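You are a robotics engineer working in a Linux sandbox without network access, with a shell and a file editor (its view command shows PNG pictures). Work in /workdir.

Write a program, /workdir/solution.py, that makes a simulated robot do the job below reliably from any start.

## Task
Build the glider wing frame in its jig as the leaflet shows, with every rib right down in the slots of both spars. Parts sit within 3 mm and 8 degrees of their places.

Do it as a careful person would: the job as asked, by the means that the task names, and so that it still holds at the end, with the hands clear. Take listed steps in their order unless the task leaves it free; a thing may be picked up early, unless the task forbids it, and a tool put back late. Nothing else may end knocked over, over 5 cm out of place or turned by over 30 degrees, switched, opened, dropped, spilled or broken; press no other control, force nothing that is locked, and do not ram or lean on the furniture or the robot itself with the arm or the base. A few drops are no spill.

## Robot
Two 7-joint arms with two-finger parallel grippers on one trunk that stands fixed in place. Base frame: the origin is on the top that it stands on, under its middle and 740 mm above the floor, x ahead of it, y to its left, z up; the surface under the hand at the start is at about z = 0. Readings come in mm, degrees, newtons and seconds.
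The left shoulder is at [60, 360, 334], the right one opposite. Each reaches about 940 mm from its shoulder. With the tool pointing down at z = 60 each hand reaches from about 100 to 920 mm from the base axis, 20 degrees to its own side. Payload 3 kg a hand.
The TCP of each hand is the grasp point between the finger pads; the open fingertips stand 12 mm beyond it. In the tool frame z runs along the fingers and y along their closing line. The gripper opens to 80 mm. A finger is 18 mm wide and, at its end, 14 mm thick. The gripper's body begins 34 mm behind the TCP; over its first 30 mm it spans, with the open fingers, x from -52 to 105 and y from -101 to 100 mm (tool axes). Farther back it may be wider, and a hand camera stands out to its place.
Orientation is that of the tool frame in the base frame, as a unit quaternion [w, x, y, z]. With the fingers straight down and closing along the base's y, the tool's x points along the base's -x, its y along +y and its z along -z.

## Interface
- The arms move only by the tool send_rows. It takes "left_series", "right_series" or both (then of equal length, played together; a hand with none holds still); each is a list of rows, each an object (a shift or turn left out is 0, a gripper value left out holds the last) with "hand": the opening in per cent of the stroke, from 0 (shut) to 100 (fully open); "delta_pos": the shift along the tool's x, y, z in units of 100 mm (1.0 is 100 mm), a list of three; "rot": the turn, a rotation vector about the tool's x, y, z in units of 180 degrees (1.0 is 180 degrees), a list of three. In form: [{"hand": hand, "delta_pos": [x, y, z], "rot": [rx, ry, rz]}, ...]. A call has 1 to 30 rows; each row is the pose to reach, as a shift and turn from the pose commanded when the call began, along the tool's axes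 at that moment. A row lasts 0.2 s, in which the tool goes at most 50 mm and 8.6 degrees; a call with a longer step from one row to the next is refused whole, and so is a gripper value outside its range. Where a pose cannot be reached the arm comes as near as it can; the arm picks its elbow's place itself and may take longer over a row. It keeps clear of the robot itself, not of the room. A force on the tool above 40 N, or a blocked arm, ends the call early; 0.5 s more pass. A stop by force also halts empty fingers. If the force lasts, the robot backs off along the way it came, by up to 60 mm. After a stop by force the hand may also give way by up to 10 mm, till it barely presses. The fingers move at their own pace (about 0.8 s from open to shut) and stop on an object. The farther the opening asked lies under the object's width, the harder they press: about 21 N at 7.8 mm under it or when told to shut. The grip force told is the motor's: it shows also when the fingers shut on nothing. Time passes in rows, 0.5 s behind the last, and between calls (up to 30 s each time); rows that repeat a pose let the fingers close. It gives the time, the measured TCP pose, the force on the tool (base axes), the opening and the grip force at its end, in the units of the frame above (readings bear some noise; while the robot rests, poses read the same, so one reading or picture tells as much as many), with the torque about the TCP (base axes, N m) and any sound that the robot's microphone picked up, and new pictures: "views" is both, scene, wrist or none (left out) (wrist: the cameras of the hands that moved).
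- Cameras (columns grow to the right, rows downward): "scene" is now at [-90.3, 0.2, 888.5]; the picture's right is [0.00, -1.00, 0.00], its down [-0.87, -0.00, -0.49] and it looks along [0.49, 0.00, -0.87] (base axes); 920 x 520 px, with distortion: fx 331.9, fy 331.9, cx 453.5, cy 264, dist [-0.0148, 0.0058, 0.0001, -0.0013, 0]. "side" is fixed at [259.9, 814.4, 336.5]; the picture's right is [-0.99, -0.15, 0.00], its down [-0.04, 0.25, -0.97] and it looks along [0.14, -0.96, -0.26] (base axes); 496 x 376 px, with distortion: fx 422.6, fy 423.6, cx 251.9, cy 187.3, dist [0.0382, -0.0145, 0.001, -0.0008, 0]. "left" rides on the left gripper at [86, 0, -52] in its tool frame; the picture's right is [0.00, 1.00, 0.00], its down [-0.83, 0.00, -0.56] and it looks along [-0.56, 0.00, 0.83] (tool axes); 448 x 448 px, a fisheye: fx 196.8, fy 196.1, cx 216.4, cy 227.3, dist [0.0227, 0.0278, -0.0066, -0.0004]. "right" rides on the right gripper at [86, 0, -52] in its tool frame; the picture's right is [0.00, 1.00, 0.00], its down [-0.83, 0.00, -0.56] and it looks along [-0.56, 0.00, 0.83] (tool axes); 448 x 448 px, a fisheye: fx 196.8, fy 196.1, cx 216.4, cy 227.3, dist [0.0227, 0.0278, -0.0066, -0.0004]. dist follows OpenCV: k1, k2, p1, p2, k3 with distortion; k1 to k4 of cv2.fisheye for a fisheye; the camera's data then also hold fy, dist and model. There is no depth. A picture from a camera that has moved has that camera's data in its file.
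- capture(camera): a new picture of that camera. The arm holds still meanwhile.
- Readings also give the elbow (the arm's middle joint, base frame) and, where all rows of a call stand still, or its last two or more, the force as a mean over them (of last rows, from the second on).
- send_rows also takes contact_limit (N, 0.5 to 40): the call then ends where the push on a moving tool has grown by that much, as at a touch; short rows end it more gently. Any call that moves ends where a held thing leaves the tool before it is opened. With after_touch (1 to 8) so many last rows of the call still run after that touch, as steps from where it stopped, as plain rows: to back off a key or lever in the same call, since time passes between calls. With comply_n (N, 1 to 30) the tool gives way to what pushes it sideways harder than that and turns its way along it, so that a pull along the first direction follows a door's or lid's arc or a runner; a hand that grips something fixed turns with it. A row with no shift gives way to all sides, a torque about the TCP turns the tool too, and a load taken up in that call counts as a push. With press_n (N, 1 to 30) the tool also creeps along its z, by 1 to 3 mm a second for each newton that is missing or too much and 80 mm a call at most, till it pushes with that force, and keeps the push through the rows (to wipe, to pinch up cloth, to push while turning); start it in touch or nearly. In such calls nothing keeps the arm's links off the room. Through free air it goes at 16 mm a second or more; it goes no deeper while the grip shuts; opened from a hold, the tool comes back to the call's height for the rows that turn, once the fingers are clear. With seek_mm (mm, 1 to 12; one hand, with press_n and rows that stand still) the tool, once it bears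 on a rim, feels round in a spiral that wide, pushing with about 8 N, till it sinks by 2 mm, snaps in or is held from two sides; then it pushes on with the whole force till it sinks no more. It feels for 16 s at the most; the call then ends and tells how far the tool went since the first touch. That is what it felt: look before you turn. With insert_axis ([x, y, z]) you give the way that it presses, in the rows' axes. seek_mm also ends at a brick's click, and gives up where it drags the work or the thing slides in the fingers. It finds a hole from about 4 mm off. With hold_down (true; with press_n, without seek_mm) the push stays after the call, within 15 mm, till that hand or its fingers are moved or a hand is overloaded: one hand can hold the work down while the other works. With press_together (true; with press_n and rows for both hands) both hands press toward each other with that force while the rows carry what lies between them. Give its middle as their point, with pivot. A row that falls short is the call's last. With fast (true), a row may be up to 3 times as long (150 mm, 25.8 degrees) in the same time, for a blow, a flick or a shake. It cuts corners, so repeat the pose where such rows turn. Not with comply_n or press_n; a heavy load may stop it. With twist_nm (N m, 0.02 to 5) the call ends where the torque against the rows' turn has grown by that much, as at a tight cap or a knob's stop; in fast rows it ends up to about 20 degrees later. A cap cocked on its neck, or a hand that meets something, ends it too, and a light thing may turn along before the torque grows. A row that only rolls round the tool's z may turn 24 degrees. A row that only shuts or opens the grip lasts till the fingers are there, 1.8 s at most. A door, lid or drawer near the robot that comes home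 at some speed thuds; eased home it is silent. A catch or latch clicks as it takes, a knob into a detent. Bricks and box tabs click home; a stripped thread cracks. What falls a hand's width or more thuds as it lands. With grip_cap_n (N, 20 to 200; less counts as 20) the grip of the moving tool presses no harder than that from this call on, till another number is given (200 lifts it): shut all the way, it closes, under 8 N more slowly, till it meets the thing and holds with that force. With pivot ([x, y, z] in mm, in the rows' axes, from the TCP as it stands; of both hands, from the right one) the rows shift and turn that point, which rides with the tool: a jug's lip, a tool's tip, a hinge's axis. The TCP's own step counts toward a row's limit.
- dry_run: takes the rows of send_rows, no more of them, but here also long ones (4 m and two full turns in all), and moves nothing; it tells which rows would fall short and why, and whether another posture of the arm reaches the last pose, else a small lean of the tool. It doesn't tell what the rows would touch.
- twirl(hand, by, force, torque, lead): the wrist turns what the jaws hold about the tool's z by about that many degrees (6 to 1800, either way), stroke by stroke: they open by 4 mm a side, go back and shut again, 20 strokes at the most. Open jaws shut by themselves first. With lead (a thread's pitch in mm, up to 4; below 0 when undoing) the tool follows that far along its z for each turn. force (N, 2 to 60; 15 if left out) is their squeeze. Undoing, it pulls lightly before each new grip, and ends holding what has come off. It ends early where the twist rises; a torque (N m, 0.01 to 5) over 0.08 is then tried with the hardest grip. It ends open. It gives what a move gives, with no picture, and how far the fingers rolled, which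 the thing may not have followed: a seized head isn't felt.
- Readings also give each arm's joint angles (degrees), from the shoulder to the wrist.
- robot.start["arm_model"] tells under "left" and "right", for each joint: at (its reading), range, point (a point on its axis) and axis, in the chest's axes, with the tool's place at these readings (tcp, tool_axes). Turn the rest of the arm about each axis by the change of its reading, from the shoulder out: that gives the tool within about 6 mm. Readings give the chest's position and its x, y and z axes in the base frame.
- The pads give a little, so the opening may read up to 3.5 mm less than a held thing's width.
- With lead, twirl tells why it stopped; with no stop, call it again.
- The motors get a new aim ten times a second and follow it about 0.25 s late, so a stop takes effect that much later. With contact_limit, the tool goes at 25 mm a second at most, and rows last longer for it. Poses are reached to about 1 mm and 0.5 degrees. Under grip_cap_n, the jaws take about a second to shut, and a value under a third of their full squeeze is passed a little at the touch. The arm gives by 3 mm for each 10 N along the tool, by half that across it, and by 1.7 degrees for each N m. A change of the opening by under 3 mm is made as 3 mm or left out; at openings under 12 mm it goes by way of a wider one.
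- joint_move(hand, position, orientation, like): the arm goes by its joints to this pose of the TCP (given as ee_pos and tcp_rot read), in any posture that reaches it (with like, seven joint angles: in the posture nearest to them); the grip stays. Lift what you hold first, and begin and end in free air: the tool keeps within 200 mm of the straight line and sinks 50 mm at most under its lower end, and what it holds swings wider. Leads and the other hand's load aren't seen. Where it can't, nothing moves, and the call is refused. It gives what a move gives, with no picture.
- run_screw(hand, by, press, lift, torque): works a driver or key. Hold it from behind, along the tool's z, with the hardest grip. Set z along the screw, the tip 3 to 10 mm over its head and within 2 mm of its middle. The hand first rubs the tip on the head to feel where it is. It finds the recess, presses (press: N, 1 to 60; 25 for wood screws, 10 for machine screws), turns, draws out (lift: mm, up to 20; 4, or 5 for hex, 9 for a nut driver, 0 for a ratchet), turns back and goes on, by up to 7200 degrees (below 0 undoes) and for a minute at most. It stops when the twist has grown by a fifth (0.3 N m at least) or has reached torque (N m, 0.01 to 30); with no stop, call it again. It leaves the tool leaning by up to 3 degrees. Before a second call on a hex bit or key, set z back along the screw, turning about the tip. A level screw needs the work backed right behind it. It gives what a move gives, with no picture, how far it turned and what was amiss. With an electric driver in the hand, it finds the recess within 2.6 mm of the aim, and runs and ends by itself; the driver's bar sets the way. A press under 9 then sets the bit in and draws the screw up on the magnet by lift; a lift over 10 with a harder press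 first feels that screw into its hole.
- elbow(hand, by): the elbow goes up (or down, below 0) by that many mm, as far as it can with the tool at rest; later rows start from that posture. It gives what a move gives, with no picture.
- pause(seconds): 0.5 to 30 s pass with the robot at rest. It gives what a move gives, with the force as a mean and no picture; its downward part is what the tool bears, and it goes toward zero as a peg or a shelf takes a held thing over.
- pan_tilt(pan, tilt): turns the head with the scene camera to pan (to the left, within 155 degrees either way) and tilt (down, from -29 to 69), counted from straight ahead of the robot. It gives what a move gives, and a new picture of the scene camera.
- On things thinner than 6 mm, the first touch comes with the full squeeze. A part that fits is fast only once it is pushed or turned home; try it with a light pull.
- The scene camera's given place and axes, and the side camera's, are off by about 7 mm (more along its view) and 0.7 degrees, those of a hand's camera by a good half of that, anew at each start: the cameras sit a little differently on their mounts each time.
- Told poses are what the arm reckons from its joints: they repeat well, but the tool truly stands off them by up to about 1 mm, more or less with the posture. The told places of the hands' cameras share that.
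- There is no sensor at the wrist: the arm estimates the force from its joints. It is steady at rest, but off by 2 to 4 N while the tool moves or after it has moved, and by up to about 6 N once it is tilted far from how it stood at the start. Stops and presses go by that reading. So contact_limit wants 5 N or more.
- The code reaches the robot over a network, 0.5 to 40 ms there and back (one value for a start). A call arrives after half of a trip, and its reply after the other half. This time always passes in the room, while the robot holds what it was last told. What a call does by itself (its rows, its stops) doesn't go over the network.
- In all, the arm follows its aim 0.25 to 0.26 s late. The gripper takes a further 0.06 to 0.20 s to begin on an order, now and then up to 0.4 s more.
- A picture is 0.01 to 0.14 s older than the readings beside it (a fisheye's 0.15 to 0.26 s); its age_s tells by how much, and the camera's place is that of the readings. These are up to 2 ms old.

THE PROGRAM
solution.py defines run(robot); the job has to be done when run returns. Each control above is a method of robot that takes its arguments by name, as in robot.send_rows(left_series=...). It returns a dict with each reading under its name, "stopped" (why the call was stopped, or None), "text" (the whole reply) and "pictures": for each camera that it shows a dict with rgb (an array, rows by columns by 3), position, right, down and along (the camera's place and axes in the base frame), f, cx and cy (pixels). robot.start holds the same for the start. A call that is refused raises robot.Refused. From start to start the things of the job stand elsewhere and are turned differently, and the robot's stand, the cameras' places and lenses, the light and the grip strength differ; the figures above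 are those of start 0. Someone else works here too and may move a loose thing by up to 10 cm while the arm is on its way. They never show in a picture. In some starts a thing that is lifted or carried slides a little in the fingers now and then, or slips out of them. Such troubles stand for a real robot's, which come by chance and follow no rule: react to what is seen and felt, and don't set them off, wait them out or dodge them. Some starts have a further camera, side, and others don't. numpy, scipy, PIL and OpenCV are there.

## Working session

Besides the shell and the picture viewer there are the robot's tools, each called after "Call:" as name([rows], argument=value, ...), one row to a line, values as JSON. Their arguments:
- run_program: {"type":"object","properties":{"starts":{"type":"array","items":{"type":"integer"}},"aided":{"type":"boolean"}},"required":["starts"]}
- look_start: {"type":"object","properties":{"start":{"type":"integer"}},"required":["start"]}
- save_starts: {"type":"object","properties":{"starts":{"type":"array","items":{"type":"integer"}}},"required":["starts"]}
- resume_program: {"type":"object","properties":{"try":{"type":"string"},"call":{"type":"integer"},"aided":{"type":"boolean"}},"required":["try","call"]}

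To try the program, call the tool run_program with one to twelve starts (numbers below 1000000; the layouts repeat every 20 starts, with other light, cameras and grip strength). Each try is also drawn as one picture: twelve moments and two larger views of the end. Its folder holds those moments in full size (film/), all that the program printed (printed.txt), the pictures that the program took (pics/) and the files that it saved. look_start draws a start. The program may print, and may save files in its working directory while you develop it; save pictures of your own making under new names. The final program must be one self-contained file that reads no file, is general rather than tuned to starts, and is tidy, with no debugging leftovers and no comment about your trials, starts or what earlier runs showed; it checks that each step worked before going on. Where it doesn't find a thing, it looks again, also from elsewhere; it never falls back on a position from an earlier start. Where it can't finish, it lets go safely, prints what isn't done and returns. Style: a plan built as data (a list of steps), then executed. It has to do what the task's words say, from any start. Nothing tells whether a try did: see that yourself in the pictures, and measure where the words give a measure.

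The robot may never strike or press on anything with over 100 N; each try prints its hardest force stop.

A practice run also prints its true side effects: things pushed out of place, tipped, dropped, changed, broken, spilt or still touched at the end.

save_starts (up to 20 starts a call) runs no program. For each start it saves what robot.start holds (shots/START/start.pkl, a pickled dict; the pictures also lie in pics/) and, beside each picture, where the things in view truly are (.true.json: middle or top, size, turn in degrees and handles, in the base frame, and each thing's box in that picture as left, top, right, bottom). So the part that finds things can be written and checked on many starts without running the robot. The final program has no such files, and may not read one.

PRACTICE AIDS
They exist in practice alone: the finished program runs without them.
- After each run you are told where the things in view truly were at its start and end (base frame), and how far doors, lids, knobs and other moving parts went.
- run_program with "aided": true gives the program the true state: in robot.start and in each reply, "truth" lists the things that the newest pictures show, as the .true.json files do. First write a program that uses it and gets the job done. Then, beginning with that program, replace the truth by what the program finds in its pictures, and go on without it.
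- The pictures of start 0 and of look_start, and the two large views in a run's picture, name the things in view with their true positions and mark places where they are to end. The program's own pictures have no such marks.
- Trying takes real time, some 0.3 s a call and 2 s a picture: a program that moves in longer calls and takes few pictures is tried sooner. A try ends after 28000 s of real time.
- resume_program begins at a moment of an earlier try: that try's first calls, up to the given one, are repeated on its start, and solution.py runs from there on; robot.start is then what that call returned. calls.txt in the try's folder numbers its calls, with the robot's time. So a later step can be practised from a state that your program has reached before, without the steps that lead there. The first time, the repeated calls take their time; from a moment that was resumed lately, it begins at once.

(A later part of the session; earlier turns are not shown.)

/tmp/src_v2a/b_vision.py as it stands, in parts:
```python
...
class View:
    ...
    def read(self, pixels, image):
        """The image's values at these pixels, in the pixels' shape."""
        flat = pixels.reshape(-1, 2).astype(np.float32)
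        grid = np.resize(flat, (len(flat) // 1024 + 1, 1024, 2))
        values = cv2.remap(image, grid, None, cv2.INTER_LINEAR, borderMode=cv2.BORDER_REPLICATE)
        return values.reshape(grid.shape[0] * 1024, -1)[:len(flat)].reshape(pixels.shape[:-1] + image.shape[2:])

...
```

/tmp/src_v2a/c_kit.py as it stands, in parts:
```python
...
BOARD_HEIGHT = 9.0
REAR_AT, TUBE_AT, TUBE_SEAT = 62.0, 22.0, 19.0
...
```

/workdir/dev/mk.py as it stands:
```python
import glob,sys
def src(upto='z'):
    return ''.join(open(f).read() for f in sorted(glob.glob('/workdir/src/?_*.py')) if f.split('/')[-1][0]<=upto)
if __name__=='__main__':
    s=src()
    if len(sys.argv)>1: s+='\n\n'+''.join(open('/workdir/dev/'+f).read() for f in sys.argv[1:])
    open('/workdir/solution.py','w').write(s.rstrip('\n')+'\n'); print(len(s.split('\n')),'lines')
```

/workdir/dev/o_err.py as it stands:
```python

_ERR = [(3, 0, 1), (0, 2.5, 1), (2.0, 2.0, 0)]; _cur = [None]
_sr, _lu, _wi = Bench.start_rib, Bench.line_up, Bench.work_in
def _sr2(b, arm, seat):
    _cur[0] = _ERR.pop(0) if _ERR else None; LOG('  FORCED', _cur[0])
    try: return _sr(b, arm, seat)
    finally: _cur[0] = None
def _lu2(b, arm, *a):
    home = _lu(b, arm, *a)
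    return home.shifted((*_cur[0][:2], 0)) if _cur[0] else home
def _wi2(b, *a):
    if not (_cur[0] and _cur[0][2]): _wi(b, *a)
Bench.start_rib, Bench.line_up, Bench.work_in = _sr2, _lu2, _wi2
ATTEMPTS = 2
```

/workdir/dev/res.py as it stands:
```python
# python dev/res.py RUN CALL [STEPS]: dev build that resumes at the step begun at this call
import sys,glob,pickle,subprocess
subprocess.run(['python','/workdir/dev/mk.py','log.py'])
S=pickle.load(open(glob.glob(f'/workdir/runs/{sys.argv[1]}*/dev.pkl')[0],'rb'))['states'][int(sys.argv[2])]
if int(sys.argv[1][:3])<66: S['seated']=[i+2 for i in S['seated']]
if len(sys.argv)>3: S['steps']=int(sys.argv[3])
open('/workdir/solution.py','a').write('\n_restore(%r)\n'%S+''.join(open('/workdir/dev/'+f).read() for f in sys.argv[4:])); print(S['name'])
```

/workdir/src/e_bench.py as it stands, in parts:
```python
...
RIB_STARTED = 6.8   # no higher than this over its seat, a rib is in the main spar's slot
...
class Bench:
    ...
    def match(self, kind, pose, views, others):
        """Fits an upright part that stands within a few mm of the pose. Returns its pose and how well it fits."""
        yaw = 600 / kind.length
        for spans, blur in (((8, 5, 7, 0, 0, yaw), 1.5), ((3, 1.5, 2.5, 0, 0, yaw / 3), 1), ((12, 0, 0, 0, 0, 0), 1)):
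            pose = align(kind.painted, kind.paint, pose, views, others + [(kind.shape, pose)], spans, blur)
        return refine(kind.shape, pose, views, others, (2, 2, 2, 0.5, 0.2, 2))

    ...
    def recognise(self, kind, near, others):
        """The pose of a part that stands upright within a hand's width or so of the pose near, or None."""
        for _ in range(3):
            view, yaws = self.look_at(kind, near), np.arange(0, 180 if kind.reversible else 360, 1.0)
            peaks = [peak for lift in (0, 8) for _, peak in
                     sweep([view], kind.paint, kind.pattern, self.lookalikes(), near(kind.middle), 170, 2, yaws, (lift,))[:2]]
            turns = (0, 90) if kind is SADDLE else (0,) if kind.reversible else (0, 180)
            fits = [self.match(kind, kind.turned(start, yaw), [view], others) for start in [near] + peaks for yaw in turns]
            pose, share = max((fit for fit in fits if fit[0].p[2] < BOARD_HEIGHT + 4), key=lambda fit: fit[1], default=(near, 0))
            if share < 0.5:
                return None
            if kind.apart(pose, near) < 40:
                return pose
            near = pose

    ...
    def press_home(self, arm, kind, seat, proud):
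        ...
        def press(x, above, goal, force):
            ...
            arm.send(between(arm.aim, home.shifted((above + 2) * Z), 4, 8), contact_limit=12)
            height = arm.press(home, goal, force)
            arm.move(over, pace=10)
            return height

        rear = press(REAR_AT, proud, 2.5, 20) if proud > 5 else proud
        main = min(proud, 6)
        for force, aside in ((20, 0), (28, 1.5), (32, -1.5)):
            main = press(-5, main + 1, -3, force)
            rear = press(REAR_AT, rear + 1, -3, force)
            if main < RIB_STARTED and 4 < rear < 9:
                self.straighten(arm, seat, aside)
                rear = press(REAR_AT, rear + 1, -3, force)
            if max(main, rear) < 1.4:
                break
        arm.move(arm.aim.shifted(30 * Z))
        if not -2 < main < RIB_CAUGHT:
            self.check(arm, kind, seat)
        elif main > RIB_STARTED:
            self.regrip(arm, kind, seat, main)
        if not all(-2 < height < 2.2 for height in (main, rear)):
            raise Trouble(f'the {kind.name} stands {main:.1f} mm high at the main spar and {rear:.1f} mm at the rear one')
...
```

```bash
cd /workdir && grep -vE "refine|lines|stock|grasp|leaflet " runs/078_start16/log.txt | cut -c1-170 | sed -n '/STEP left white/,$p' | head -130
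```

```text
   0.0 STEP left white rib into both spars call 0 cpu 1
 699.0   took white rib gap 5.4 slip [ 0.14  0.    0.09  0.   -0.15  0.  ] call 15
 699.0   FORCED (3, 0, 1)
 714.8     press 271,47 -> -0.7 | 11.4/-0 8.4/-1 5.8/-0 2.1/-1 -0.3/-0 -0.6/8 -0.7/16 -0.7/18 -0.7/20 -0.4/-0 | xy [0.63 0.04]
 715.9   level [ 3.5 -0.  29.2][-0.  14.1 -0. ]
 718.2   home [255.8  46.6  38.7][ 0.1  8.1 -0.1] gap 5.4 call 32
 720.2   home [255.9  34.8  38.6][ 0.2  8.1 -0. ] gap 5.4 call 34
 729.5     press 259,35 -> 10.4 | 19.7/1 19.5/8 17.9/12 15.8/12 12.9/12 10.5/16 10.4/23 10.8/1 | xy [0.15 0.17]
 743.9     press 319,40 -> 7.5 | 13.5/2 12.1/7 10.1/7 7.8/11 7.6/16 7.5/21 9.2/-0 | xy [1.46 0.01]
 755.3     press 252,40 -> 9.5 | 9.6/6 9.5/10 9.6/18 9.5/20 9.5/22 11.9/-4 | xy [0.26 0.08]
 766.6     press 319,40 -> 7.8 | 8.3/0 8.0/8 7.8/15 7.8/19 7.8/21 10.5/-1 | xy [0.26 0.31]
 777.6     press 252,40 -> 9.4 | 10.8/1 9.9/6 9.7/14 9.5/21 9.4/28 12.2/-0 | xy [-0.04  0.38]
 790.6     press 319,40 -> 7.8 | 8.3/2 8.0/10 7.9/17 7.8/24 7.8/26 7.8/30 9.2/-1 | xy [0.26 0.31]
 803.1     press 252,40 -> 9.4 | 9.9/1 9.7/8 9.5/15 9.4/23 9.5/30 9.5/32 11.4/-1 | xy [-0.34  0.08]
 816.1     press 319,40 -> 7.8 | 8.3/0 8.1/8 7.9/14 7.8/22 7.9/28 7.8/33 9.2/-1 | xy [-0.04  0.21]
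 828.6     press 259,35 -> 8.7 | 8.9/8 8.8/16 8.7/20 8.7/26 9.1/1 | xy [-0.   0.2]
 834.7     press 259,32 -> 8.6 | 8.9/5 8.8/13 8.7/20 8.6/24 9.0/-0 | xy [0.27 1.4 ]
 840.6     press 259,31 -> 8.6 | 8.9/5 8.8/12 8.7/20 8.6/23 9.0/-0 | xy [0.27 2.5 ]
 846.9     press 259,30 -> 8.6 | 8.9/5 8.8/12 8.7/20 8.6/22 9.0/1 | xy [0.38 3.5 ]
 853.2     press 259,29 -> 8.9 | 9.1/4 9.0/12 8.9/21 8.9/22 9.1/1 | xy [0.18 4.5 ]
 859.5     press 259,27 -> 8.8 | 9.4/-1 9.1/7 8.9/14 8.8/22 9.0/-1 | xy [0.39 5.4 ]
 866.9     press 259,26 -> 8.6 | 9.3/1 9.0/8 8.9/16 8.8/20 8.6/25 9.0/2 | xy [0.19 6.3 ]
 873.0     press 259,37 -> 8.7 | 8.8/10 8.8/17 8.7/19 8.7/24 9.0/-3 | xy [ 0.35 -1.4 ]
 878.9     press 259,38 -> 8.7 | 8.8/9 8.8/18 8.7/19 8.7/25 8.9/-1 | xy [ 0.35 -2.4 ]
 885.0     press 259,40 -> 8.9 | 9.0/9 9.0/17 8.9/22 8.9/25 9.2/-5 | xy [ 0.44 -3.4 ]
 889.0    ## call 181 stopped in row 2 (right hand): the force on the tool passed its limit at 40 N (the readings are from after the stop); the commanded pose is now the 
 889.7     press 259,41 -> 9.0 | 9.0/10 9.0/14 9.1/1 9.2/-4 | xy [ 0.14 -4.7 ]
 894.6    ## call 187 stopped in row 2 (right hand): the force on the tool passed its limit at 40 N (the readings are from after the stop); the commanded pose is now the 
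 895.3     press 259,42 -> 8.9 | 9.0/10 9.0/17 8.9/22 9.2/-4 9.2/-5 | xy [ 0.34 -5.9 ]
 899.3    ## call 192 stopped in row 2 (right hand): the force on the tool passed its limit at 40 N (the readings are from after the stop); the commanded pose is now the 
 900.0     press 259,43 -> 9.0 | 9.0/10 9.0/17 9.2/-3 9.2/-2 | xy [ 0.33 -7.  ]
 905.2     press 256,35 -> 8.9 | 9.1/7 9.0/15 8.9/22 9.2/1 | xy [1.76 0.49]
 911.3     press 255,35 -> 8.9 | 9.2/6 9.0/13 8.9/21 8.9/23 9.1/1 | xy [2.66 0.29]
 912.4    !! moved rear spar [317.0, -55.0, 16.0] -90.0 -> [316.0, -55.0, 17.0] -90.0 6
 917.4     press 254,35 -> 8.8 | 9.1/5 8.9/12 8.8/20 8.8/22 9.1/-0 | xy [3.16 0.28]
 924.6     press 253,35 -> 8.7 | 9.0/4 8.9/13 8.8/20 8.8/22 8.7/27 9.1/0 | xy [3.86 0.38]
 927.6    !! moved rear spar [316.0, -55.0, 17.0] -90.0 -> [317.0, -55.0, 16.0] -90.0 0
 930.5     press 252,35 -> 5.9 | 8.6/4 7.8/9 7.1/13 5.9/14 6.0/-1 | xy [2.56 0.18]
 933.4 TROUBLE the white rib stands 9.4 mm high at the main spar and 7.8 mm at the rear one
 942.5 STEP left white rib into both spars call 232 cpu 8
 957.8     press 319,40 -> 2.7 | 13.5/-2 10.0/-1 6.4/0 4.4/0 2.7/0 4.4/-1 | xy [-0.14 -0.39]
 970.4     press 252,40 -> -0.1 | 5.8/1 4.0/4 3.5/10 1.6/12 -0.1/15 -0.1/20 1.7/-0 | xy [0.26 0.08]
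 983.3     press 319,40 -> -0.1 | 3.6/-0 0.4/1 -0.0/9 -0.0/16 -0.0/18 -0.1/22 1.7/-0 | xy [0.26 0.41]
 985.9 STEP right blue rib into both spars call 265 cpu 8
1010.5   took blue rib gap 5.4 slip [0.14 0.   0.28 0.   0.1  0.  ] call 278
1010.5   FORCED (0, 2.5, 1)
1025.3     press 270,-217 -> 0.6 | 11.1/0 7.2/0 5.4/0 1.3/1 0.7/5 0.6/11 0.6/16 0.6/20 0.8/2 | xy [ 0.5  -0.53]
1026.2   level [ 3.3  0.  30.4][-0.  13.9 -0. ]
1028.5   home [ 255.6 -217.4   39.7][ 0.   7.9 -0. ] gap 5.4 call 293
1030.5   home [ 255.5 -205.6   39.7][0.1 7.9 0. ] gap 5.4 call 295
1041.8     press 255,-203 -> 9.6 | 18.9/-0 17.8/4 15.8/7 13.7/9 12.4/12 11.7/17 11.0/18 9.7/20 9.6/23 10.0/1 | xy [ 0.42 -0.22]
1056.0     press 319,-200 -> 6.7 | 11.9/-1 9.4/1 7.2/6 7.0/11 6.8/17 6.7/21 8.2/0 | xy [0.71 0.04]
1067.5     press 252,-200 -> 9.1 | 9.7/3 9.4/9 9.3/13 9.3/20 9.1/21 10.4/-3 | xy [ 0.41 -1.19]
1079.1     press 319,-200 -> 6.9 | 7.5/2 7.1/6 7.2/13 7.0/18 6.9/21 8.5/0 | xy [ 0.51 -0.46]
1093.2     press 252,-200 -> 9.0 | 9.9/3 9.6/8 9.4/14 9.3/20 9.2/24 9.1/28 9.0/30 10.8/-1 | xy [ 0.31 -0.69]
1108.5     press 319,-200 -> 6.7 | 7.7/2 7.3/9 7.1/13 6.9/20 6.7/26 6.7/27 6.7/30 8.1/0 | xy [ 0.01 -0.56]
1127.1     press 252,-200 -> 6.3 | 9.9/1 9.6/7 9.3/12 8.9/17 8.7/21 8.5/27 8.1/28 6.9/29 6.5/30 6.3/32 7.7/-2 | xy [ 0.51 -5.29]
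1136.1    !! moved wing rib [287.0, -205.0, 29.0] -94.0 -> [287.0, -207.0, 28.0] -94.0 33
1144.6     press 319,-200 -> 3.1 | 7.4/0 5.8/4 5.5/8 5.1/14 4.6/19 3.5/22 3.2/28 3.1/31 3.2/33 5.1/1 | xy [ 0.61 -0.96]
1146.4 TROUBLE the blue rib stands 6.3 mm high at the main spar and 3.1 mm at the rear one
1152.1 STEP right blue rib into both spars call 390 cpu 15
1174.7     press 319,-200 -> 3.5 | 12.2/-0 9.9/-0 6.2/1 4.7/3 4.5/7 4.3/11 3.8/15 3.7/16 3.6/19 3.5/21 5.1/0 | xy [ 0.31 -0.26]
1187.1     press 252,-200 -> 5.1 | 6.0/3 5.6/10 5.6/13 5.2/20 5.1/21 6.3/-1 | xy [ 0.31 -0.39]
1200.4     press 319,-200 -> 3.4 | 4.5/1 4.1/8 3.9/12 3.6/18 3.5/20 3.4/22 5.0/0 | xy [ 0.51 -0.26]
1210.6    !! moved wing rib [287.0, -207.0, 28.0] -94.0 -> [288.0, -207.0, 27.0] -94.0 42
1214.9     press 252,-200 -> 3.6 | 5.9/2 5.6/7 5.4/14 5.2/18 4.2/22 3.7/27 3.6/30 5.1/1 | xy [ 0.11 -1.59]
1229.6     press 319,-200 -> 2.8 | 4.3/2 3.8/9 3.3/13 3.1/20 2.9/25 2.8/28 2.8/29 4.5/-0 | xy [ 0.21 -0.26]
1239.7    !! moved wing rib [288.0, -207.0, 27.0] -94.0 -> [288.0, -206.0, 27.0] -95.0 48
1242.3    !! moved wing rib [288.0, -206.0, 27.0] -95.0 -> [288.0, -206.0, 27.0] -96.0 56
1245.6     press 252,-200 -> 2.2 | 5.0/1 4.7/8 4.2/13 3.8/19 3.5/24 2.8/29 2.4/30 2.2/32 4.2/-1 | xy [-0.19 -1.29]
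1260.7     press 319,-200 -> 2.4 | 3.7/3 3.3/9 2.9/13 2.7/19 2.5/25 2.4/30 2.4/33 4.1/-1 | xy [ 0.01 -0.46]
1262.5 TROUBLE the blue rib stands 2.2 mm high at the main spar and 2.4 mm at the rear one
1262.5 END cpu 15
```

View /workdir/runs/078_start16/film.png

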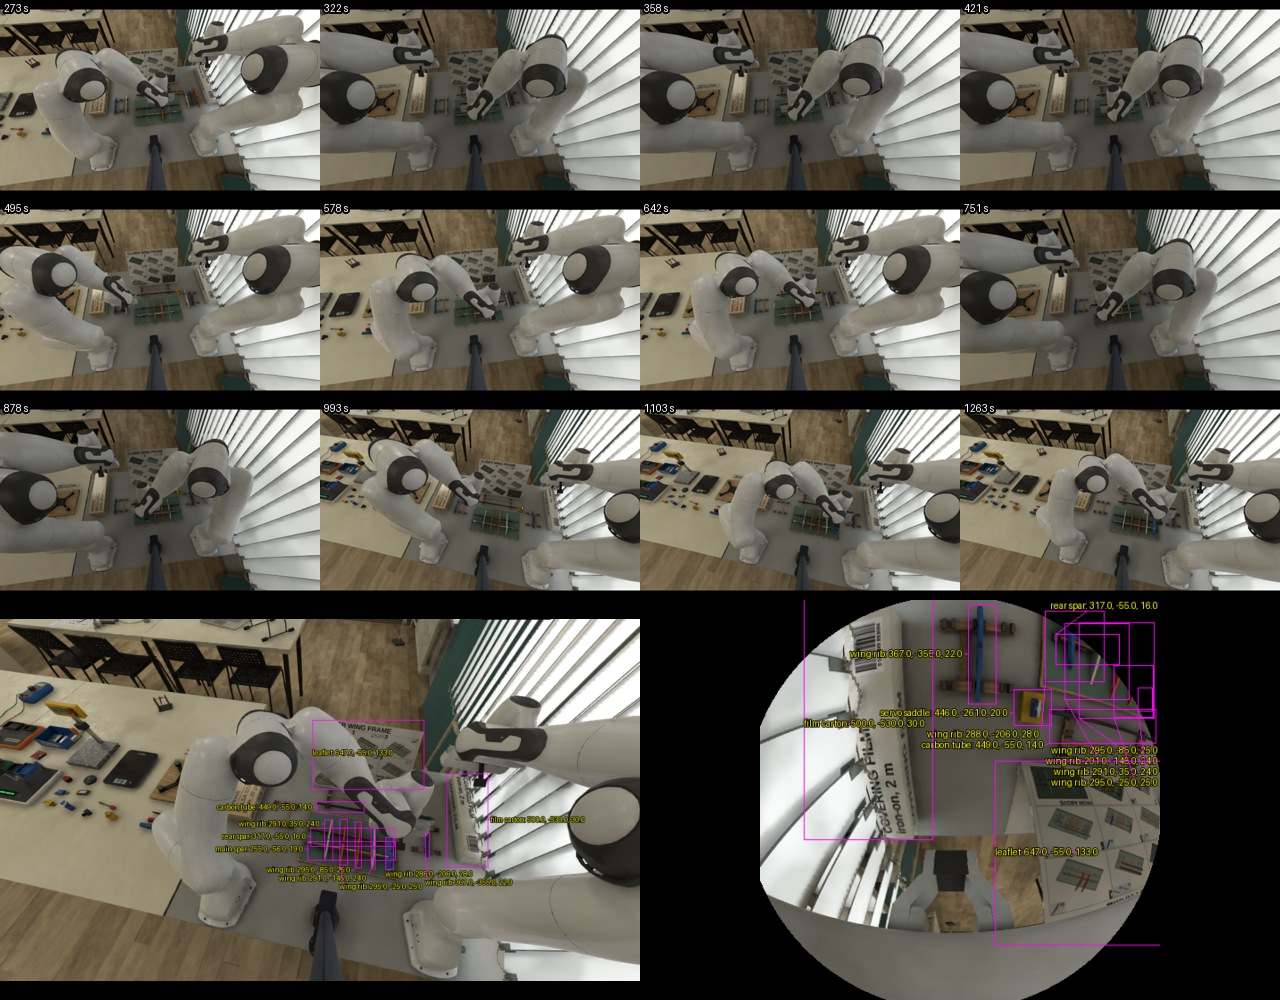

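```bash
cd /workdir && python - <<'E'
p='src/e_bench.py'; s=open(p).read()
def rep(old,new):
    global s
    assert s.count(old)==1,(s.count(old),old)
    s=s.replace(old,new)
rep('''            main = press(-5, main + 1, -3, force)
            rear = press(REAR_AT, rear + 1, -3, force)
            if main < RIB_STARTED and 4 < rear < 9:
''','''            main = press(-5, main + 1, -3, force)
            if main > RIB_STARTED:
                break
            rear = press(REAR_AT, rear + 1, -3, force)
            if 4 < rear < 9:
''')
open(p,'w').write(s)
E
sed -i 's/_ERR = \[.*\]; _cur/_ERR = [(0, 2.5, 1), (2.0, 2.0, 0)]; _cur/; s/ATTEMPTS = 2/ATTEMPTS = 3/' dev/o_err.py; grep -E " 985\.9 s" runs/078_start16/calls.txt; python dev/res.py 078_start16 265 5 o_err.py
```

```text
811 985.9 s send_rows
1859 lines
right blue rib into both spars
```

Call:
resume_program(try="078_start16", call=811, aided=true)

```text
start 16: the program ran to its end; ended at 1696 s after 550 calls; force stops 3, the hardest at 40 N; side effects: none; picture: runs/079_start16/film.png
truly, at the start (base frame, mm): main spar middle [521.0, -55.0, 20.0], turned -90.0 degrees; rear spar middle [485.0, -55.0, 17.0], turned -90.0 degrees; wing rib middle [367.0, 290.0, 22.0], turned -90.0 degrees; wing rib middle [375.0, 245.0, 24.0], turned -90.0 degrees; wing rib middle [371.0, 200.0, 23.0], turned -90.0 degrees; wing rib middle [371.0, -310.0, 23.0], turned -90.0 degrees; wing rib middle [367.0, -355.0, 22.0], turned -90.0 degrees; wing rib middle [375.0, -400.0, 24.0], turned -90.0 degrees; carbon tube middle [449.0, -55.0, 14.0], turned -90.0 degrees; servo saddle middle [446.0, -261.0, 20.0], turned 1.0 degrees; leaflet middle [647.0, -55.0, 133.0], turned -90.0 degrees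; balsa carton middle [500.0, 420.0, 30.0], turned 0.0 degrees; film carton middle [500.0, -530.0, 30.0], turned 180.0 degrees
truly, at the end (base frame, mm): main spar middle [255.0, -55.0, 19.0], turned -90.0 degrees; rear spar middle [317.0, -55.0, 16.0], turned -90.0 degrees; wing rib middle [287.0, -205.0, 23.0], turned -90.0 degrees; wing rib middle [295.0, -85.0, 25.0], turned -90.0 degrees; wing rib middle [291.0, -145.0, 24.0], turned -90.0 degrees; wing rib middle [291.0, 35.0, 24.0], turned -90.0 degrees; wing rib middle [287.0, 96.0, 23.0], turned -90.0 degrees; wing rib middle [295.0, -25.0, 25.0], turned -90.0 degrees; carbon tube middle [277.0, -56.0, 32.0], turned -90.0 degrees; servo saddle middle [317.0, -55.0, 29.0], turned 90.0 degrees; leaflet middle [647.0, -55.0, 133.0], turned -90.0 degrees; balsa carton middle [500.0, 420.0, 30.0], turned 0.0 degrees; clip-in motor middle [525.0, 666.0, 35.0], turned -90.0 degrees
right blue rib into both spars: the blue rib stands 9.4 mm high at the main spar and 6.8 mm at the rear one
carbon tube into the notches: the fingers meet something at the carbon tube
The wing frame is built.
```

```bash
cd /workdir; grep -vE "refine|lines|stock|grasp|leaflet " runs/079_start16/log.txt | cut -c1-170 | sed -n '/STEP right blue/,$p' | head -120
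```

```text
   0.0 STEP right blue rib into both spars call 0 cpu 1
1010.9   took blue rib gap 5.4 slip [-0.51  0.   -0.1   0.   -0.14  0.  ] call 13
1010.9   FORCED (0, 2.5, 1)
1026.5     press 270,-217 -> -0.2 | 11.0/-1 8.2/-2 5.0/0 2.0/0 0.0/3 -0.2/10 -0.2/16 -0.2/17 -0.2/20 0.1/2 | xy [ 0.6  -0.23]
1027.6   level [ 4.1 -0.  29.9][-0.  14.1 -0. ]
1029.8   home [ 256.8 -216.9   39.4][0.  8.1 0.1] gap 5.4 call 29
1031.9   home [ 256.8 -205.1   39.5][0.  8.1 0.1] gap 5.4 call 31
1043.1     press 257,-203 -> 9.6 | 18.9/0 18.1/5 16.1/8 14.5/12 13.3/13 11.9/15 10.1/18 9.6/20 9.6/23 10.0/1 | xy [ 0.2  -0.41]
1060.2     press 319,-200 -> 6.8 | 11.9/1 9.1/1 7.6/1 7.3/8 7.1/14 6.9/18 6.8/19 6.8/23 8.5/-1 | xy [ 0.61 -0.66]
1071.8     press 252,-200 -> 9.4 | 10.1/4 9.8/8 9.5/15 9.5/18 9.4/22 10.9/-2 | xy [ 0.61 -0.49]
1085.0     press 258,-204 -> 8.6 | 8.8/7 8.7/13 8.6/20 8.6/22 8.6/24 8.9/0 | xy [0.5 0.1]
1092.0     press 259,-204 -> 8.6 | 8.8/7 8.7/13 8.6/19 8.6/22 8.6/24 8.9/0 | xy [ 0.2 -0.1]
1099.1     press 258,-203 -> 8.6 | 8.8/4 8.7/11 8.6/17 8.6/21 8.6/23 8.9/-2 | xy [ 0.5  -0.37]
1106.1     press 258,-202 -> 8.6 | 8.8/6 8.7/12 8.6/18 8.6/20 8.6/25 8.9/1 | xy [ 0.4  -1.07]
1113.1     press 258,-200 -> 8.7 | 9.1/4 9.0/9 8.9/16 8.7/22 8.7/23 9.1/1 | xy [ 0.29 -2.07]
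1120.3     press 258,-199 -> 8.7 | 9.1/3 9.0/8 8.9/14 8.7/21 8.7/23 9.1/-0 | xy [ 0.59 -2.47]
1127.5     press 258,-198 -> 8.9 | 9.3/1 9.1/8 9.0/14 8.9/20 8.9/22 9.4/-1 | xy [ 0.38 -2.47]
1134.5     press 258,-208 -> 3.9 | 8.0/2 7.8/8 7.0/11 6.5/13 3.9/8 4.2/-5 | xy [0.12 1.33]
1137.4 TROUBLE the blue rib stands 9.4 mm high at the main spar and 6.8 mm at the rear one
1145.3 STEP right blue rib into both spars call 132 cpu 8
1159.7     press 319,-200 -> 2.6 | 12.5/-1 10.1/-1 6.5/-1 4.3/-0 2.6/1 5.0/-2 | xy [-0.09 -0.36]
1172.3     press 252,-200 -> 0.6 | 5.5/-0 3.2/-1 1.2/2 0.8/10 0.7/14 0.6/20 2.0/-0 | xy [ 0.21 -0.29]
1185.7     press 319,-200 -> -0.1 | 2.8/-0 1.7/5 1.4/11 0.5/13 -0.1/18 -0.1/20 2.3/0 | xy [ 0.81 -0.56]
1187.5 STEP left blue rib into both spars call 164 cpu 8
1208.4   took blue rib gap 5.4 slip [ 0.46  0.    0.07  0.   -0.37  0.  ] call 176
1208.4   FORCED (2.0, 2.0, 0)
1226.3     press 271,107 -> -1.2 | 9.5/-0 6.1/-1 3.6/-1 0.6/-1 -0.9/4 -1.0/9 -1.1/16 -1.1/18 -1.2/22 -1.1/-0 | xy [0.92 0.34]
1227.5   level [ 3.4 -0.  28.8][-0.  14.4  0. ]
1229.7   home [257.1 105.8  38.3][ 0.1  8.4 -0.3] gap 5.4 call 194
1231.8   home [256.8  93.6  38.1][ 0.1  8.4 -0.2] gap 5.4 call 196
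1241.9     press 259,96 -> 10.2 | 20.1/1 19.8/10 19.5/14 10.7/2 10.4/11 10.3/18 10.2/21 10.2/24 10.5/2 | xy [-0.36 -0.1 ]
1247.8     press 258,95 -> 10.2 | 10.4/7 10.3/14 10.2/22 10.2/23 10.5/0 | xy [-0. -0.]
1253.7     press 258,93 -> 10.1 | 10.4/8 10.2/14 10.2/18 10.1/23 10.5/1 | xy [0.11 0.3 ]
1260.7     press 258,92 -> 10.2 | 10.3/6 10.2/13 10.2/19 10.2/22 10.2/24 10.4/1 | xy [0.11 1.4 ]
1267.7     press 258,91 -> 10.3 | 10.7/1 10.4/9 10.4/17 10.4/21 10.3/23 10.7/-0 | xy [0.22 2.4 ]
1275.0     press 258,89 -> 10.4 | 10.8/1 10.6/7 10.5/15 10.5/21 10.4/23 10.9/-1 | xy [0.32 3.4 ]
1283.3     press 258,88 -> 10.4 | 11.9/0 10.6/5 10.5/12 10.4/19 10.4/21 10.4/23 10.8/0 | xy [0.32 4.3 ]
1290.7     press 258,87 -> 10.4 | 12.3/-0 10.7/2 10.5/11 10.5/15 10.4/23 10.8/-0 | xy [0.43 5.5 ]
1298.3     press 258,86 -> 10.4 | 13.4/0 10.8/1 10.5/8 10.4/15 10.4/22 11.0/-0 | xy [0.53 6.1 ]
1305.5     press 258,98 -> 10.1 | 10.3/8 10.2/16 10.2/20 10.1/21 10.1/23 10.5/-1 | xy [ 0.29 -2.5 ]
1311.6     press 258,99 -> 10.1 | 10.3/8 10.1/16 10.1/20 10.1/23 10.5/-2 | xy [ 0.49 -3.3 ]
1317.7     press 258,100 -> 10.2 | 10.3/9 10.2/15 10.2/20 10.2/23 10.7/-3 | xy [ 0.48 -4.3 ]
1323.8     press 258,102 -> 10.1 | 10.3/8 10.1/16 10.1/20 10.1/22 10.5/-5 | xy [ 0.28 -5.4 ]
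1325.1    !! moved wing rib [287.0, -206.0, 23.0] -90.0 -> [286.0, -204.0, 25.0] -90.0 1
1330.1     press 258,103 -> 10.0 | 10.3/8 10.1/15 10.1/20 10.0/23 10.5/-4 | xy [ 0.38 -6.3 ]
1333.8     press 256,96 -> 5.9 | 7.7/1 5.9/1 6.5/1 | xy [-0.    0.09]
1345.0     press 320,100 -> 2.9 | 11.9/0 8.2/0 5.6/1 2.9/1 4.7/1 | xy [-0.15  0.21]
1359.8     press 253,100 -> 0.1 | 5.0/0 2.0/-1 0.3/1 0.2/9 0.1/15 0.1/18 0.1/21 1.3/-2 | xy [0.55 0.68]
1374.6     press 320,100 -> -0.3 | 3.0/1 0.2/1 -0.1/8 -0.2/14 -0.2/18 -0.2/20 -0.3/22 1.9/-0 | xy [0.15 0.51]
1376.4 STEP every rib right down call 329 cpu 13
1399.0     press 252,-200 -> -0.1 | 4.8/0 1.4/-0 0.1/5 -0.0/11 -0.1/18 -0.1/19 -0.1/21 2.2/0 | xy [ 0.11 -0.29]
1413.7     press 319,-200 -> -0.1 | 3.7/-0 1.5/1 0.1/5 0.0/12 -0.1/18 -0.1/19 -0.1/20 2.3/-2 | xy [-0.09 -0.36]
1426.8     press 252,-140 -> -0.4 | 4.3/2 1.2/2 0.5/7 -0.3/11 -0.3/15 -0.4/20 2.0/1 | xy [ 0.6  -0.29]
1439.2     press 319,-140 -> -0.1 | 4.0/0 1.3/0 0.1/6 -0.0/12 -0.0/20 -0.1/21 2.2/-0 | xy [-0.5  -0.56]
1452.1     press 252,-80 -> -0.2 | 4.8/0 1.7/-0 0.3/4 -0.2/10 -0.2/17 -0.2/21 1.2/-2 | xy [-0.   -0.69]
1464.4     press 319,-80 -> 0.1 | 4.9/0 1.3/-0 0.2/5 0.1/12 0.1/19 0.1/21 2.2/-0 | xy [-0.2  -0.56]
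1477.3     press 252,-20 -> -0.3 | 4.8/1 1.5/0 0.1/4 -0.2/10 -0.3/18 -0.3/20 2.1/0 | xy [ 0.19 -0.29]
1491.0     press 319,-20 -> -0.5 | 3.7/2 0.2/2 -0.2/7 -0.5/16 -0.5/18 -0.5/20 -0.5/25 1.3/1 | xy [ 0.09 -0.26]
1503.9     press 252,40 -> -0.5 | 4.2/-0 1.1/-1 0.1/4 -0.3/13 -0.5/20 -0.5/23 1.0/-0 | xy [-0.01 -0.29]
1516.2     press 319,40 -> -0.1 | 4.4/-1 1.3/-1 0.1/4 -0.0/14 -0.1/19 -0.1/21 2.2/-1 | xy [ 0.09 -0.46]
1528.0     press 253,100 -> -0.2 | 4.1/-1 1.8/1 -0.0/7 -0.1/14 -0.2/24 2.0/-0 | xy [ 0.58 -0.09]
1540.4     press 320,100 -> -0.4 | 5.3/0 2.7/1 -0.2/3 -0.3/11 -0.4/19 -0.4/22 2.2/0 | xy [ 0.08 -0.06]
1542.0 STEP carbon tube into the notches call 463 cpu 14
1559.4    ## call 472 stopped in row 5 (left hand): the force on the tool changed by as much as was asked; the commanded pose now lies on the row's line, as far along as 
1559.4 TROUBLE the fingers meet something at the carbon tube
1566.0 STEP carbon tube into the notches call 476 cpu 17
1580.7     make_out v [10, 11] [(0.93, [450.0, -56.0, 13.0], 179), (0.91, [450.0, -56.0, 13.0], 172), (0.9, [450.0, -56.0, 13.0], 87), (0.89, [450.0, -54.0, 13.0], 2), (0
1602.1     make_out v [10, 11, 12, 13] [(0.95, [450.0, -56.0, 14.0], 178), (0.94, [450.0, -56.0, 14.0], 86), (0.92, [450.0, -56.0, 13.0], 179), (0.92, [450.0, -55.0, 13.0
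1602.1   LOCATE carbon tube near [457. -40.   2.] (array([450. , -55.8,  13.5]), '[450.  -55.8   9.5][-0.  -0.1 89.9]', 'true', ([449.0, -55.0, 14.0], -90.0, 0)) call 490
1623.5   took carbon tube gap 6.8 slip [-0.66  0.    0.01  0.   -0.18  0.  ] call 498
1627.9   home [277.5 -55.5  42.9][  0.    0.2 -90.1] gap 6.8 call 501
1636.8     press 278,-55 -> -0.5 | 13.1/1 9.9/-1 7.6/-1 4.2/-0 0.8/-0 -0.5/5 -0.5/11 0.0/0 | xy [ 0.27 -0.21]
1644.9   check carbon tube off -0.7
1644.9 STEP servo saddle astride the rear spar call 515 cpu 36
1670.0   took servo saddle gap 11.6 slip [-0.72  0.    0.25  0.   -0.21  0.  ] call 528
1676.2   home [317.4 -54.7  42.3][ 0.1  0.1 89.9] gap 11.6 call 532
1690.0     press 317,-55 -> -0.9 | 25.6/1 22.0/-1 19.6/1 17.0/1 13.6/1 10.8/0 6.9/1 4.4/-1 1.6/-1 -0.5/1 -0.6/8 -0.9/12 0.3/-0 | xy [0.33 0.69]
1696.3   check servo saddle off 1.1
1696.3 END cpu 43
```

```bash
cd /workdir && sed -n '/STEP carbon tube into the notches call 463/,/TROUBLE/p' runs/079_start16/log.txt | cut -c1-200; cat dev/dv.py | head -50; cat dev/vz.py | head -40
```

```text
1542.0 STEP carbon tube into the notches call 463 cpu 14
1549.2     refine carbon tube v [8] [450.4 -55.1   9.6][ -0.   -0.  -90.1] step [ 0.01 -0.06  0.37 -0.02 -0.    0.01] share 0.82
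1549.2     refine carbon tube v [8] [453.3 -48.1   4.1][ 0.  -0.  89.9] step [ 0.26  0.08  0.09  0.01 -0.01  0.05] share 0.78
1549.2     refine carbon tube v [8] [456.9 -39.9  -2.3][ 0.  -0.  89.9] step [ 0.05 -0.04  0.05  0.02 -0.    0.04] share 0.85
1549.2     refine carbon tube v [8] [450.5 -55.1   9.6][ 0.  -0.  89.9] step [ 0.01  0.05  0.34  0.02 -0.    0.01] share 0.82
1549.2     refine carbon tube v [8] [450.7 -34.5   9.2][ 0.  -0.  89.9] step [ 0.05 -0.27  0.07  0.03 -0.    0.03] share 0.55
1549.2     grasp ('[456.9 -39.9  12.7][  0.    0.  -90.1]', 18)
1556.2     refine carbon tube v [9] [457.  -39.9  -2.3][ 0.  -0.  89.8] step [ 0.   -0.18 -0.    0.   -0.    0.06] share 0.48
1556.2     grasp ('[457.  -39.9  12.7][  0.    0.  -90.2]', 18)
1559.4    ## call 472 stopped in row 5 (left hand): the force on the tool changed by as much as was asked; the commanded pose now lies on the row's line, as far along as the tool got []
1559.4 TROUBLE the fingers meet something at the carbon tube
import sys,glob,pickle; sys.path.insert(0,'/workdir/dev')
import mk
from viz import save
exec(mk.src('f'))
np.set_printoptions(suppress=True,precision=2,linewidth=200)
KN={k.name:k for k in KINDS}
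def loadrun(run):
    D=pickle.load(open(sorted(glob.glob(f'/workdir/runs/{run}*/dev.pkl'),key=len)[0],'rb')); V=[]
    for d in D['views']:
        v=View(dict(position=d['p'],right=d['R'][:,0],down=d['R'][:,1],along=d['R'][:,2],f=d['focal'][0],fy=d['focal'][1],cx=d['centre'][0],cy=d['centre'][1],dist=d['dist'],model='fisheye' if d['fisheye'] else '',rgb=d['rgb']))
        if d['tool']: v.tool=Pose(*d['tool'][:2]); v.gap=d['tool'][2]; v.covers=[(hand_cover(v.gap),v.tool)]
        V.append(v)
    EV=[(n,vs,Pose(*a),Pose(*b),[(KN[k].shape,Pose(p,R)) for k,p,R in o]) for n,vs,a,b,o in D['ev']]
    return V,EV
def draw(v,items=(),k=2,gain=1.0,others=[],im=None,crop=None):
    im=np.clip(cv2.resize(v.rgb if im is None else im,None,fx=k,fy=k,interpolation=cv2.INTER_CUBIC)*gain,0,255).astype(np.uint8)
    for (shape,pose),col in zip(items,[(255,0,0),(0,255,0),(0,255,255),(255,0,255)]*9):
        px,_,_,rim,_=seen_edges(shape,pose,v,others)
        for p in px: cv2.circle(im,tuple(((p+.5)*k-.5).round().astype(int).tolist()),0 if k<3 else 1,col,-1)
    if crop: im=im[crop[0]*k:crop[1]*k,crop[2]*k:crop[3]*k]
    return np.ascontiguousarray(im[::-1,::-1]) if v.fisheye else im
def like(v,paint,masks=[]): return np.repeat((255*v.likeness(paint)*(.25+.75*v.uncovered(masks))+40*(1-v.uncovered(masks)))[...,None],3,2).astype(np.uint8)
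def P(pose): return '%s%s' % (pose.p.round(1), np.degrees(Rotation.from_matrix(pose.R).as_euler('xyz')).round(1))
import pickle, sys, time
from viz import load, save, up
import cal0
from core import *
np.set_printoptions(suppress=True,linewidth=170,precision=2)
he={s:pickle.load(open(f'/workdir/dev/he0{s}.pkl','rb')) for s in('left','right')}
def V(c,side,gap):
    c2=cal0.adj(c,he[side]); c2['position']=c2['position']-dict(left=[.13,1.1,.72],right=[-1.95,.8,-.2])[side]
    v=View(c2); v.hand=(hand_shape(gap),Pose(c['tcp'],c['R'])); return v
def draw(v,items,k=3,gain=1.3,crop=None):
    im=np.clip(cv2.resize(v.rgb,None,fx=k,fy=k,interpolation=cv2.INTER_CUBIC)*gain,0,255).astype(np.uint8)
    for i,(sh,po) in enumerate(items):
        idx,rim=seen_edges(sh,po,v,items[:i]+items[i+1:])
        for (u,w),r in zip((v.project(po(sh.points[idx]))+.5)*k-.5,rim): cv2.circle(im,(int(u*16),int(w*16)),16,(255,0,255) if r else (0,255,255),-1,cv2.LINE_AA,4)
    if crop: im=im[crop[0]*k:crop[1]*k,crop[2]*k:crop[3]*k]
    return im[::-1,::-1] if v.fisheye else im
MS,RS=spar_shape(20),spar_shape(14); RIB={'o':rib_shape(200,31),'w':rib_shape(180,29),'b':rib_shape(160,27)}
if __name__=='__main__':
    p7=load('007'); p6=load('006')
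    v=V(p7['rib30'],'left',6)
    items=[(MS,Pose((255,-55,9),turn(Z,90))),(RS,Pose((317,-55,9),turn(Z,90))),(RIB['o'],Pose((254.5,-25,34)))]
    for i in range(3):
        t=time.time(); po,sh=refine(*items[i],[v],items[:i]+items[i+1:],[2,2,2,2,2,2] if i==2 else [2,2,0,0,0,1]); print(items[i][1].to(po),sh,time.time()-t); items[i]=(items[i][0],po)
    v2=V(p6['ribside'],'left',80); it2=[(RIB['w'],Pose((335,200,8))),(RIB['o'],Pose((335,245,8)))]
    save([[draw(v,items,3,1.1,(30,380,0,448))],[draw(v2,it2,4,1.1,(190,330,50,380))]])
```

```bash
cd /workdir && cat > dev/t56.py <<'E'
import glob,re,collections
import numpy as np
rows=[]
for f in sorted(glob.glob('runs/0[4-7]*/log.txt')):
    L=open(f).read().split('\n')
    groups=collections.OrderedDict()
    for l in L:
        m=re.match(r' *([\d.]+) +refine (.*?) v \[(\d+)\] \[(.*?)\]\[(.*?)\] step.* share ([\d.]+)',l)
        if m and m[2]!='frame': groups.setdefault((m[1],m[2],m[3]),[]).append((np.array(m[4].split(),float),float(m[6]),float(m[5].split()[2])))
    for (t,k,v),g in groups.items():
        if len(g)<3: continue
        g=[x for x in g if x[0][2]<13]
        if not g: continue
        best=max(g,key=lambda x:x[1])
        riv=[x for x in g if abs(x[0][2]-best[0][2])>3.5 and np.linalg.norm(x[0]-best[0])<40]
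        r=max(riv,key=lambda x:x[1]) if riv else None
        rows.append((k,f[5:17],t,best,r))
by=collections.defaultdict(list)
for k,f,t,b,r in rows: by[k].append((f,t,b,r))
for k,l in by.items():
    z=np.array([b[0][2] for _,_,b,_ in l]); m=np.array([b[1]-(r[1] if r else 0) for _,_,b,r in l])
    print(k,len(l),'z pct',np.percentile(z,[0,2,10,50,90,98,100]).round(1),'margin pct',np.percentile(m,[0,2,10,25,50]).round(2))
    for f,t,b,r in l:
        if b[1]>0.5 and (abs(b[0][2]-np.median(z))>2.5 or (r and b[1]-r[1]<0.05)): print('    ',f,t,b[0],b[1],r and (r[0],r[1]))
E
python dev/t56.py | cut -c1-170 | head -90
```

```text
white rib 96 z pct [-4.7 -2.7  7.   7.9  8.3  9.  11.9] margin pct [0.01 0.02 0.17 0.42 0.48]
     051_start32/ 744.9 [1022.3 -484.7   11.4] 0.76 (array([ 1.0259e+03, -4.8660e+02,  5.0000e-01]), 0.74)
     051_start32/ 837.5 [ 730.5 -569.    -2.7] 0.55 (array([ 708.1, -567.1,   -7.8]), 0.38)
     051_start32/ 1250.8 [3.832e+02 1.688e+02 3.000e-01] 0.88 None
carbon tube 36 z pct [-2.3 -1.   5.8  9.4  9.6  9.8  9.9] margin pct [0.   0.01 0.03 0.04 0.07]
     042_start1/l 848.3 [426.9 -59.9   5.7] 0.69 None
     042_start1/l 872.4 [429.9 -67.6  -0.5] 0.82 (array([427.4, -62.1,   4.2]), 0.64)
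     043_start27/ 900.2 [449.9 -55.2   9.4] 0.83 (array([451.8, -50.3,   5.4]), 0.8)
     048_start2/l 424.7 [ 450.5 -104.3    9.4] 0.84 (array([ 454.5, -113.9,    1.9]), 0.84)
     049_start0/l 1400.0 [463.7 -67.2   2.8] 0.62 (array([467.5, -75.6,  -3.8]), 0.59)
     051_start24/ 1011.1 [449.7 -54.9   9.5] 0.8 (array([455.4, -42. ,  -0.8]), 0.76)
     051_start26/ 939.8 [449.9 -55.2   9.4] 0.85 (array([455.5, -42. ,  -0.9]), 0.8)
     051_start30/ 854.4 [449.2 -55.4   9.4] 0.8 (array([453. , -64. ,   2.7]), 0.76)
     051_start32/ 1854.0 [432.8 -33.5   6. ] 0.89 None
     053_start25/ 1005.0 [449.  -55.2   9.4] 0.83 (array([451. , -60.5,   5.1]), 0.79)
     053_start39/ 904.8 [450.2 -55.9   9.5] 0.86 (array([455. , -44.7,   0.7]), 0.81)
     069_start67/ 939.8 [449.  -55.2   9.3] 0.85 (array([ 4.54e+02, -4.38e+01,  3.00e-01]), 0.84)
     069_start76/ 1958.1 [449.9 -54.3   9.1] 0.84 (array([457.4, -37.1,  -4.2]), 0.8)
     075_start56/ 940.0 [449.5 -55.1   9.1] 0.82 (array([455.1, -41.8,  -1.3]), 0.8)
     075_start76/ 945.6 [449.7 -54.7   9.9] 0.84 (array([454.7, -42.6,   0.6]), 0.79)
     079_start16/ 1549.2 [456.9 -39.9  -2.3] 0.85 (array([450.4, -55.1,   9.6]), 0.82)
servo saddle 51 z pct [-2.5 -1.6 -1.3 -0.6  0.   0.5  1. ] margin pct [0.11 0.13 0.16 0.2  0.23]
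rear spar 55 z pct [ 8.6  9.   9.7 10.  10.3 10.3 10.4] margin pct [0.12 0.15 0.18 0.2  0.3 ]
main spar 62 z pct [-10.4 -10.1  -3.8  10.   10.2  10.8  12.6] margin pct [0.   0.   0.03 0.24 0.81]
     043_start24/ 179.1 [407.1 -50.2  -9.6] 0.69 (array([405.8, -49. ,   3.5]), 0.47)
     043_start24/ 209.3 [407.1 -58.8 -10.4] 0.75 (array([404.9, -75.6,   2.6]), 0.48)
     043_start24/ 219.0 [407.3 -50.8 -10.3] 0.66 (array([401.9, -62.2,  -0.8]), 0.42)
orange rib 82 z pct [7.1 7.2 7.7 8.1 8.4 8.7 8.8] margin pct [0.16 0.17 0.44 0.49 0.88]
blue rib 75 z pct [6.8 6.9 7.6 8.1 8.5 8.7 9. ] margin pct [0.37 0.81 0.85 0.87 0.89]
```

```bash
cd /workdir && python - <<'E'
p='src/e_bench.py'; s=open(p).read()
def rep(old,new):
    global s
    assert s.count(old)==1,(s.count(old),old)
    s=s.replace(old,new)
rep('''        """The pose of a part that stands upright within a hand's width or so of the pose near, or None."""
''','''        """The pose of a part that stands upright within a hand's width or so of the pose near, or None.

        One view leaves the depth in doubt, so of fits that are about as good, that at the expected height counts.
        """
''')
rep('''            pose, share = max((fit for fit in fits if fit[0].p[2] < BOARD_HEIGHT + 4), key=lambda fit: fit[1], default=(near, 0))
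''','''            pose, share = max((fit for fit in fits if fit[0].p[2] < BOARD_HEIGHT + 4), default=(near, 0),
                              key=lambda fit: fit[1] - 0.01 * abs(fit[0].p[2] - near.p[2]))
''')
open(p,'w').write(s)
E
awk 'length>140 {print FILENAME": "FNR": "length}' src/*.py; python dev/mk.py log.py; rm -rf /tmp/src_v2b; cp -r src /tmp/src_v2b; sed -n '/def start_rib/,/def straighten/p' src/e_bench.py
```

```text
1863 lines
    def start_rib(self, arm, seat):
        """Pushes the held rib, nose down, into the main spar's slot.

        Its place along itself is measured beside the station, where the printed line of the same colour is not behind it.
        """
        beside, nose_down = seat.shifted(12 * np.sign(seat.p[1]) * Y), Pose(R=turn(Y, -6))
        for along in (0, -1.5, 1.5):
            self.level(arm, beside)
            self.line_up(arm, beside * nose_down, 28, (12, 0, 0, 0, 0, 0))
            home = self.line_up(arm, seat * nose_down, 28, (1, 0, 0, 0, 0, 0))
            height = self.try_at(arm, home, (along, 0), 22, RIB_STARTED - 1.3, 22)
            if height < RIB_CAUGHT:
                return self.work_in(arm, Pose((arm.pose.p[0], *home.p[1:]), home.R), height)
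            arm.send(between(arm.aim, home.shifted(40 * Z), 5, 8))
        raise Trouble(f'the {arm.kind.name} does not go onto the main spar')

    def work_in(self, arm, home, height):
        """Works a held rib that has caught on the main spar to and fro, along the spar and along itself, till it sinks in."""
        def slid():
            return ((arm.pose.p - home.p) @ self.jig.R)[:2]

        before = np.inf
        for goal in arm.sign * np.array(RIB_SEARCH):
            way, pull, lag = unit(goal), 1.3, 0
            while height > RIB_STARTED and way @ slid() < way @ goal and lag < (6.5 if height < RIB_HALFWAY else 0.5):
                sinking, force = height < before - 0.7, 22 if height < RIB_HALFWAY else 30
                pull += 0 if sinking else 1.2
                before, height = height, self.try_at(arm, home, slid() if sinking else way * pull, height, RIB_STARTED - 1.3, force)
                lag = 0 if sinking else pull - way @ slid()

    def regrip(self, arm, kind, seat, height):
        """Grips a rib that is still caught this high on the main spar, and works it in once more."""
        held = Pose(kind.grip, attitude(0, 14)).inv()
        home = self.jig * seat * held.inv()
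        self.clasp(arm, kind, Grasp(home.shifted(height * Z), held, 24, kind.width))
        self.work_in(arm, home, height)
        arm.let_go(13, 45 * Z)

    def release(self, arm, seat, away):
        """Leaves the held part in its seat."""
        self.seated.append((arm.kind, seat))
        self.last_arm = arm
        arm.let_go(max(13, 1.6 * arm.kind.width), away * Z)

    def lay(self, kind, seat, clear):
        """Fits a spar, the tube or the saddle, which goes home while it is held."""
        if not self.is_seated(seat):
            arm = self.pick(kind, seat)
            self.insert(arm, seat, clear)
            self.release(arm, seat, 50)
        return self.check(self.last_arm, kind, seat)

    def slot_in(self, kind, seat):
        """Fits a rib, which is started while it is held and then pressed home."""
        if not self.is_seated(seat):
            arm = self.pick(kind, seat)
            self.start_rib(arm, seat)
            self.release(arm, seat, 20)
        self.press_home(self.last_arm, kind, seat, 13)

    def press_home(self, arm, kind, seat, proud):
        """Presses a rib, which stands up to proud mm high, into both spars in turn with one fingertip."""
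        outline = kind.shape.points[:, ::2]

        def press(x, above, goal, force):
            under = outline[np.abs(outline[:, 0] - x) < 9]
            tips = self.jig * seat * Pose((x, 5.5, (under[:, 1] + np.tan(np.radians(10)) * (under[:, 0] - x)).max()), attitude(0, 10))
            home = tips.nudged((0, 0, -12, 0, 0, 0))
            over = Pose((*home.p[:2], BOARD_HEIGHT + outline[:, 1].max() + 12 + proud + 8), home.R)
            if arm.aim.off(over)[0] > 100:
                self.travel(arm, over.shifted(20 * Z), 0)
            arm.move(over, pace=25, opening=0)
            arm.send(between(arm.aim, home.shifted((above + 2) * Z), 4, 8), contact_limit=12)
            height = arm.press(home, goal, force)
            arm.move(over, pace=10)
            return height

        rear = press(REAR_AT, proud, 2.5, 20) if proud > 5 else proud
        main = min(proud, 6)
        for force, aside in ((20, 0), (28, 1.5), (32, -1.5)):
            main = press(-5, main + 1, -3, force)
            if main > RIB_STARTED:
                break
            rear = press(REAR_AT, rear + 1, -3, force)
            if 4 < rear < 9:
                self.straighten(arm, seat, aside)
                rear = press(REAR_AT, rear + 1, -3, force)
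            if max(main, rear) < 1.4:
                break
        arm.move(arm.aim.shifted(30 * Z))
        if not -2 < main < RIB_CAUGHT:
            self.check(arm, kind, seat)
        elif main > RIB_STARTED:
            self.regrip(arm, kind, seat, main)
        if not all(-2 < height < 2.2 for height in (main, rear)):
            raise Trouble(f'the {kind.name} stands {main:.1f} mm high at the main spar and {rear:.1f} mm at the rear one')

    def straighten(self, arm, seat, aside):
```

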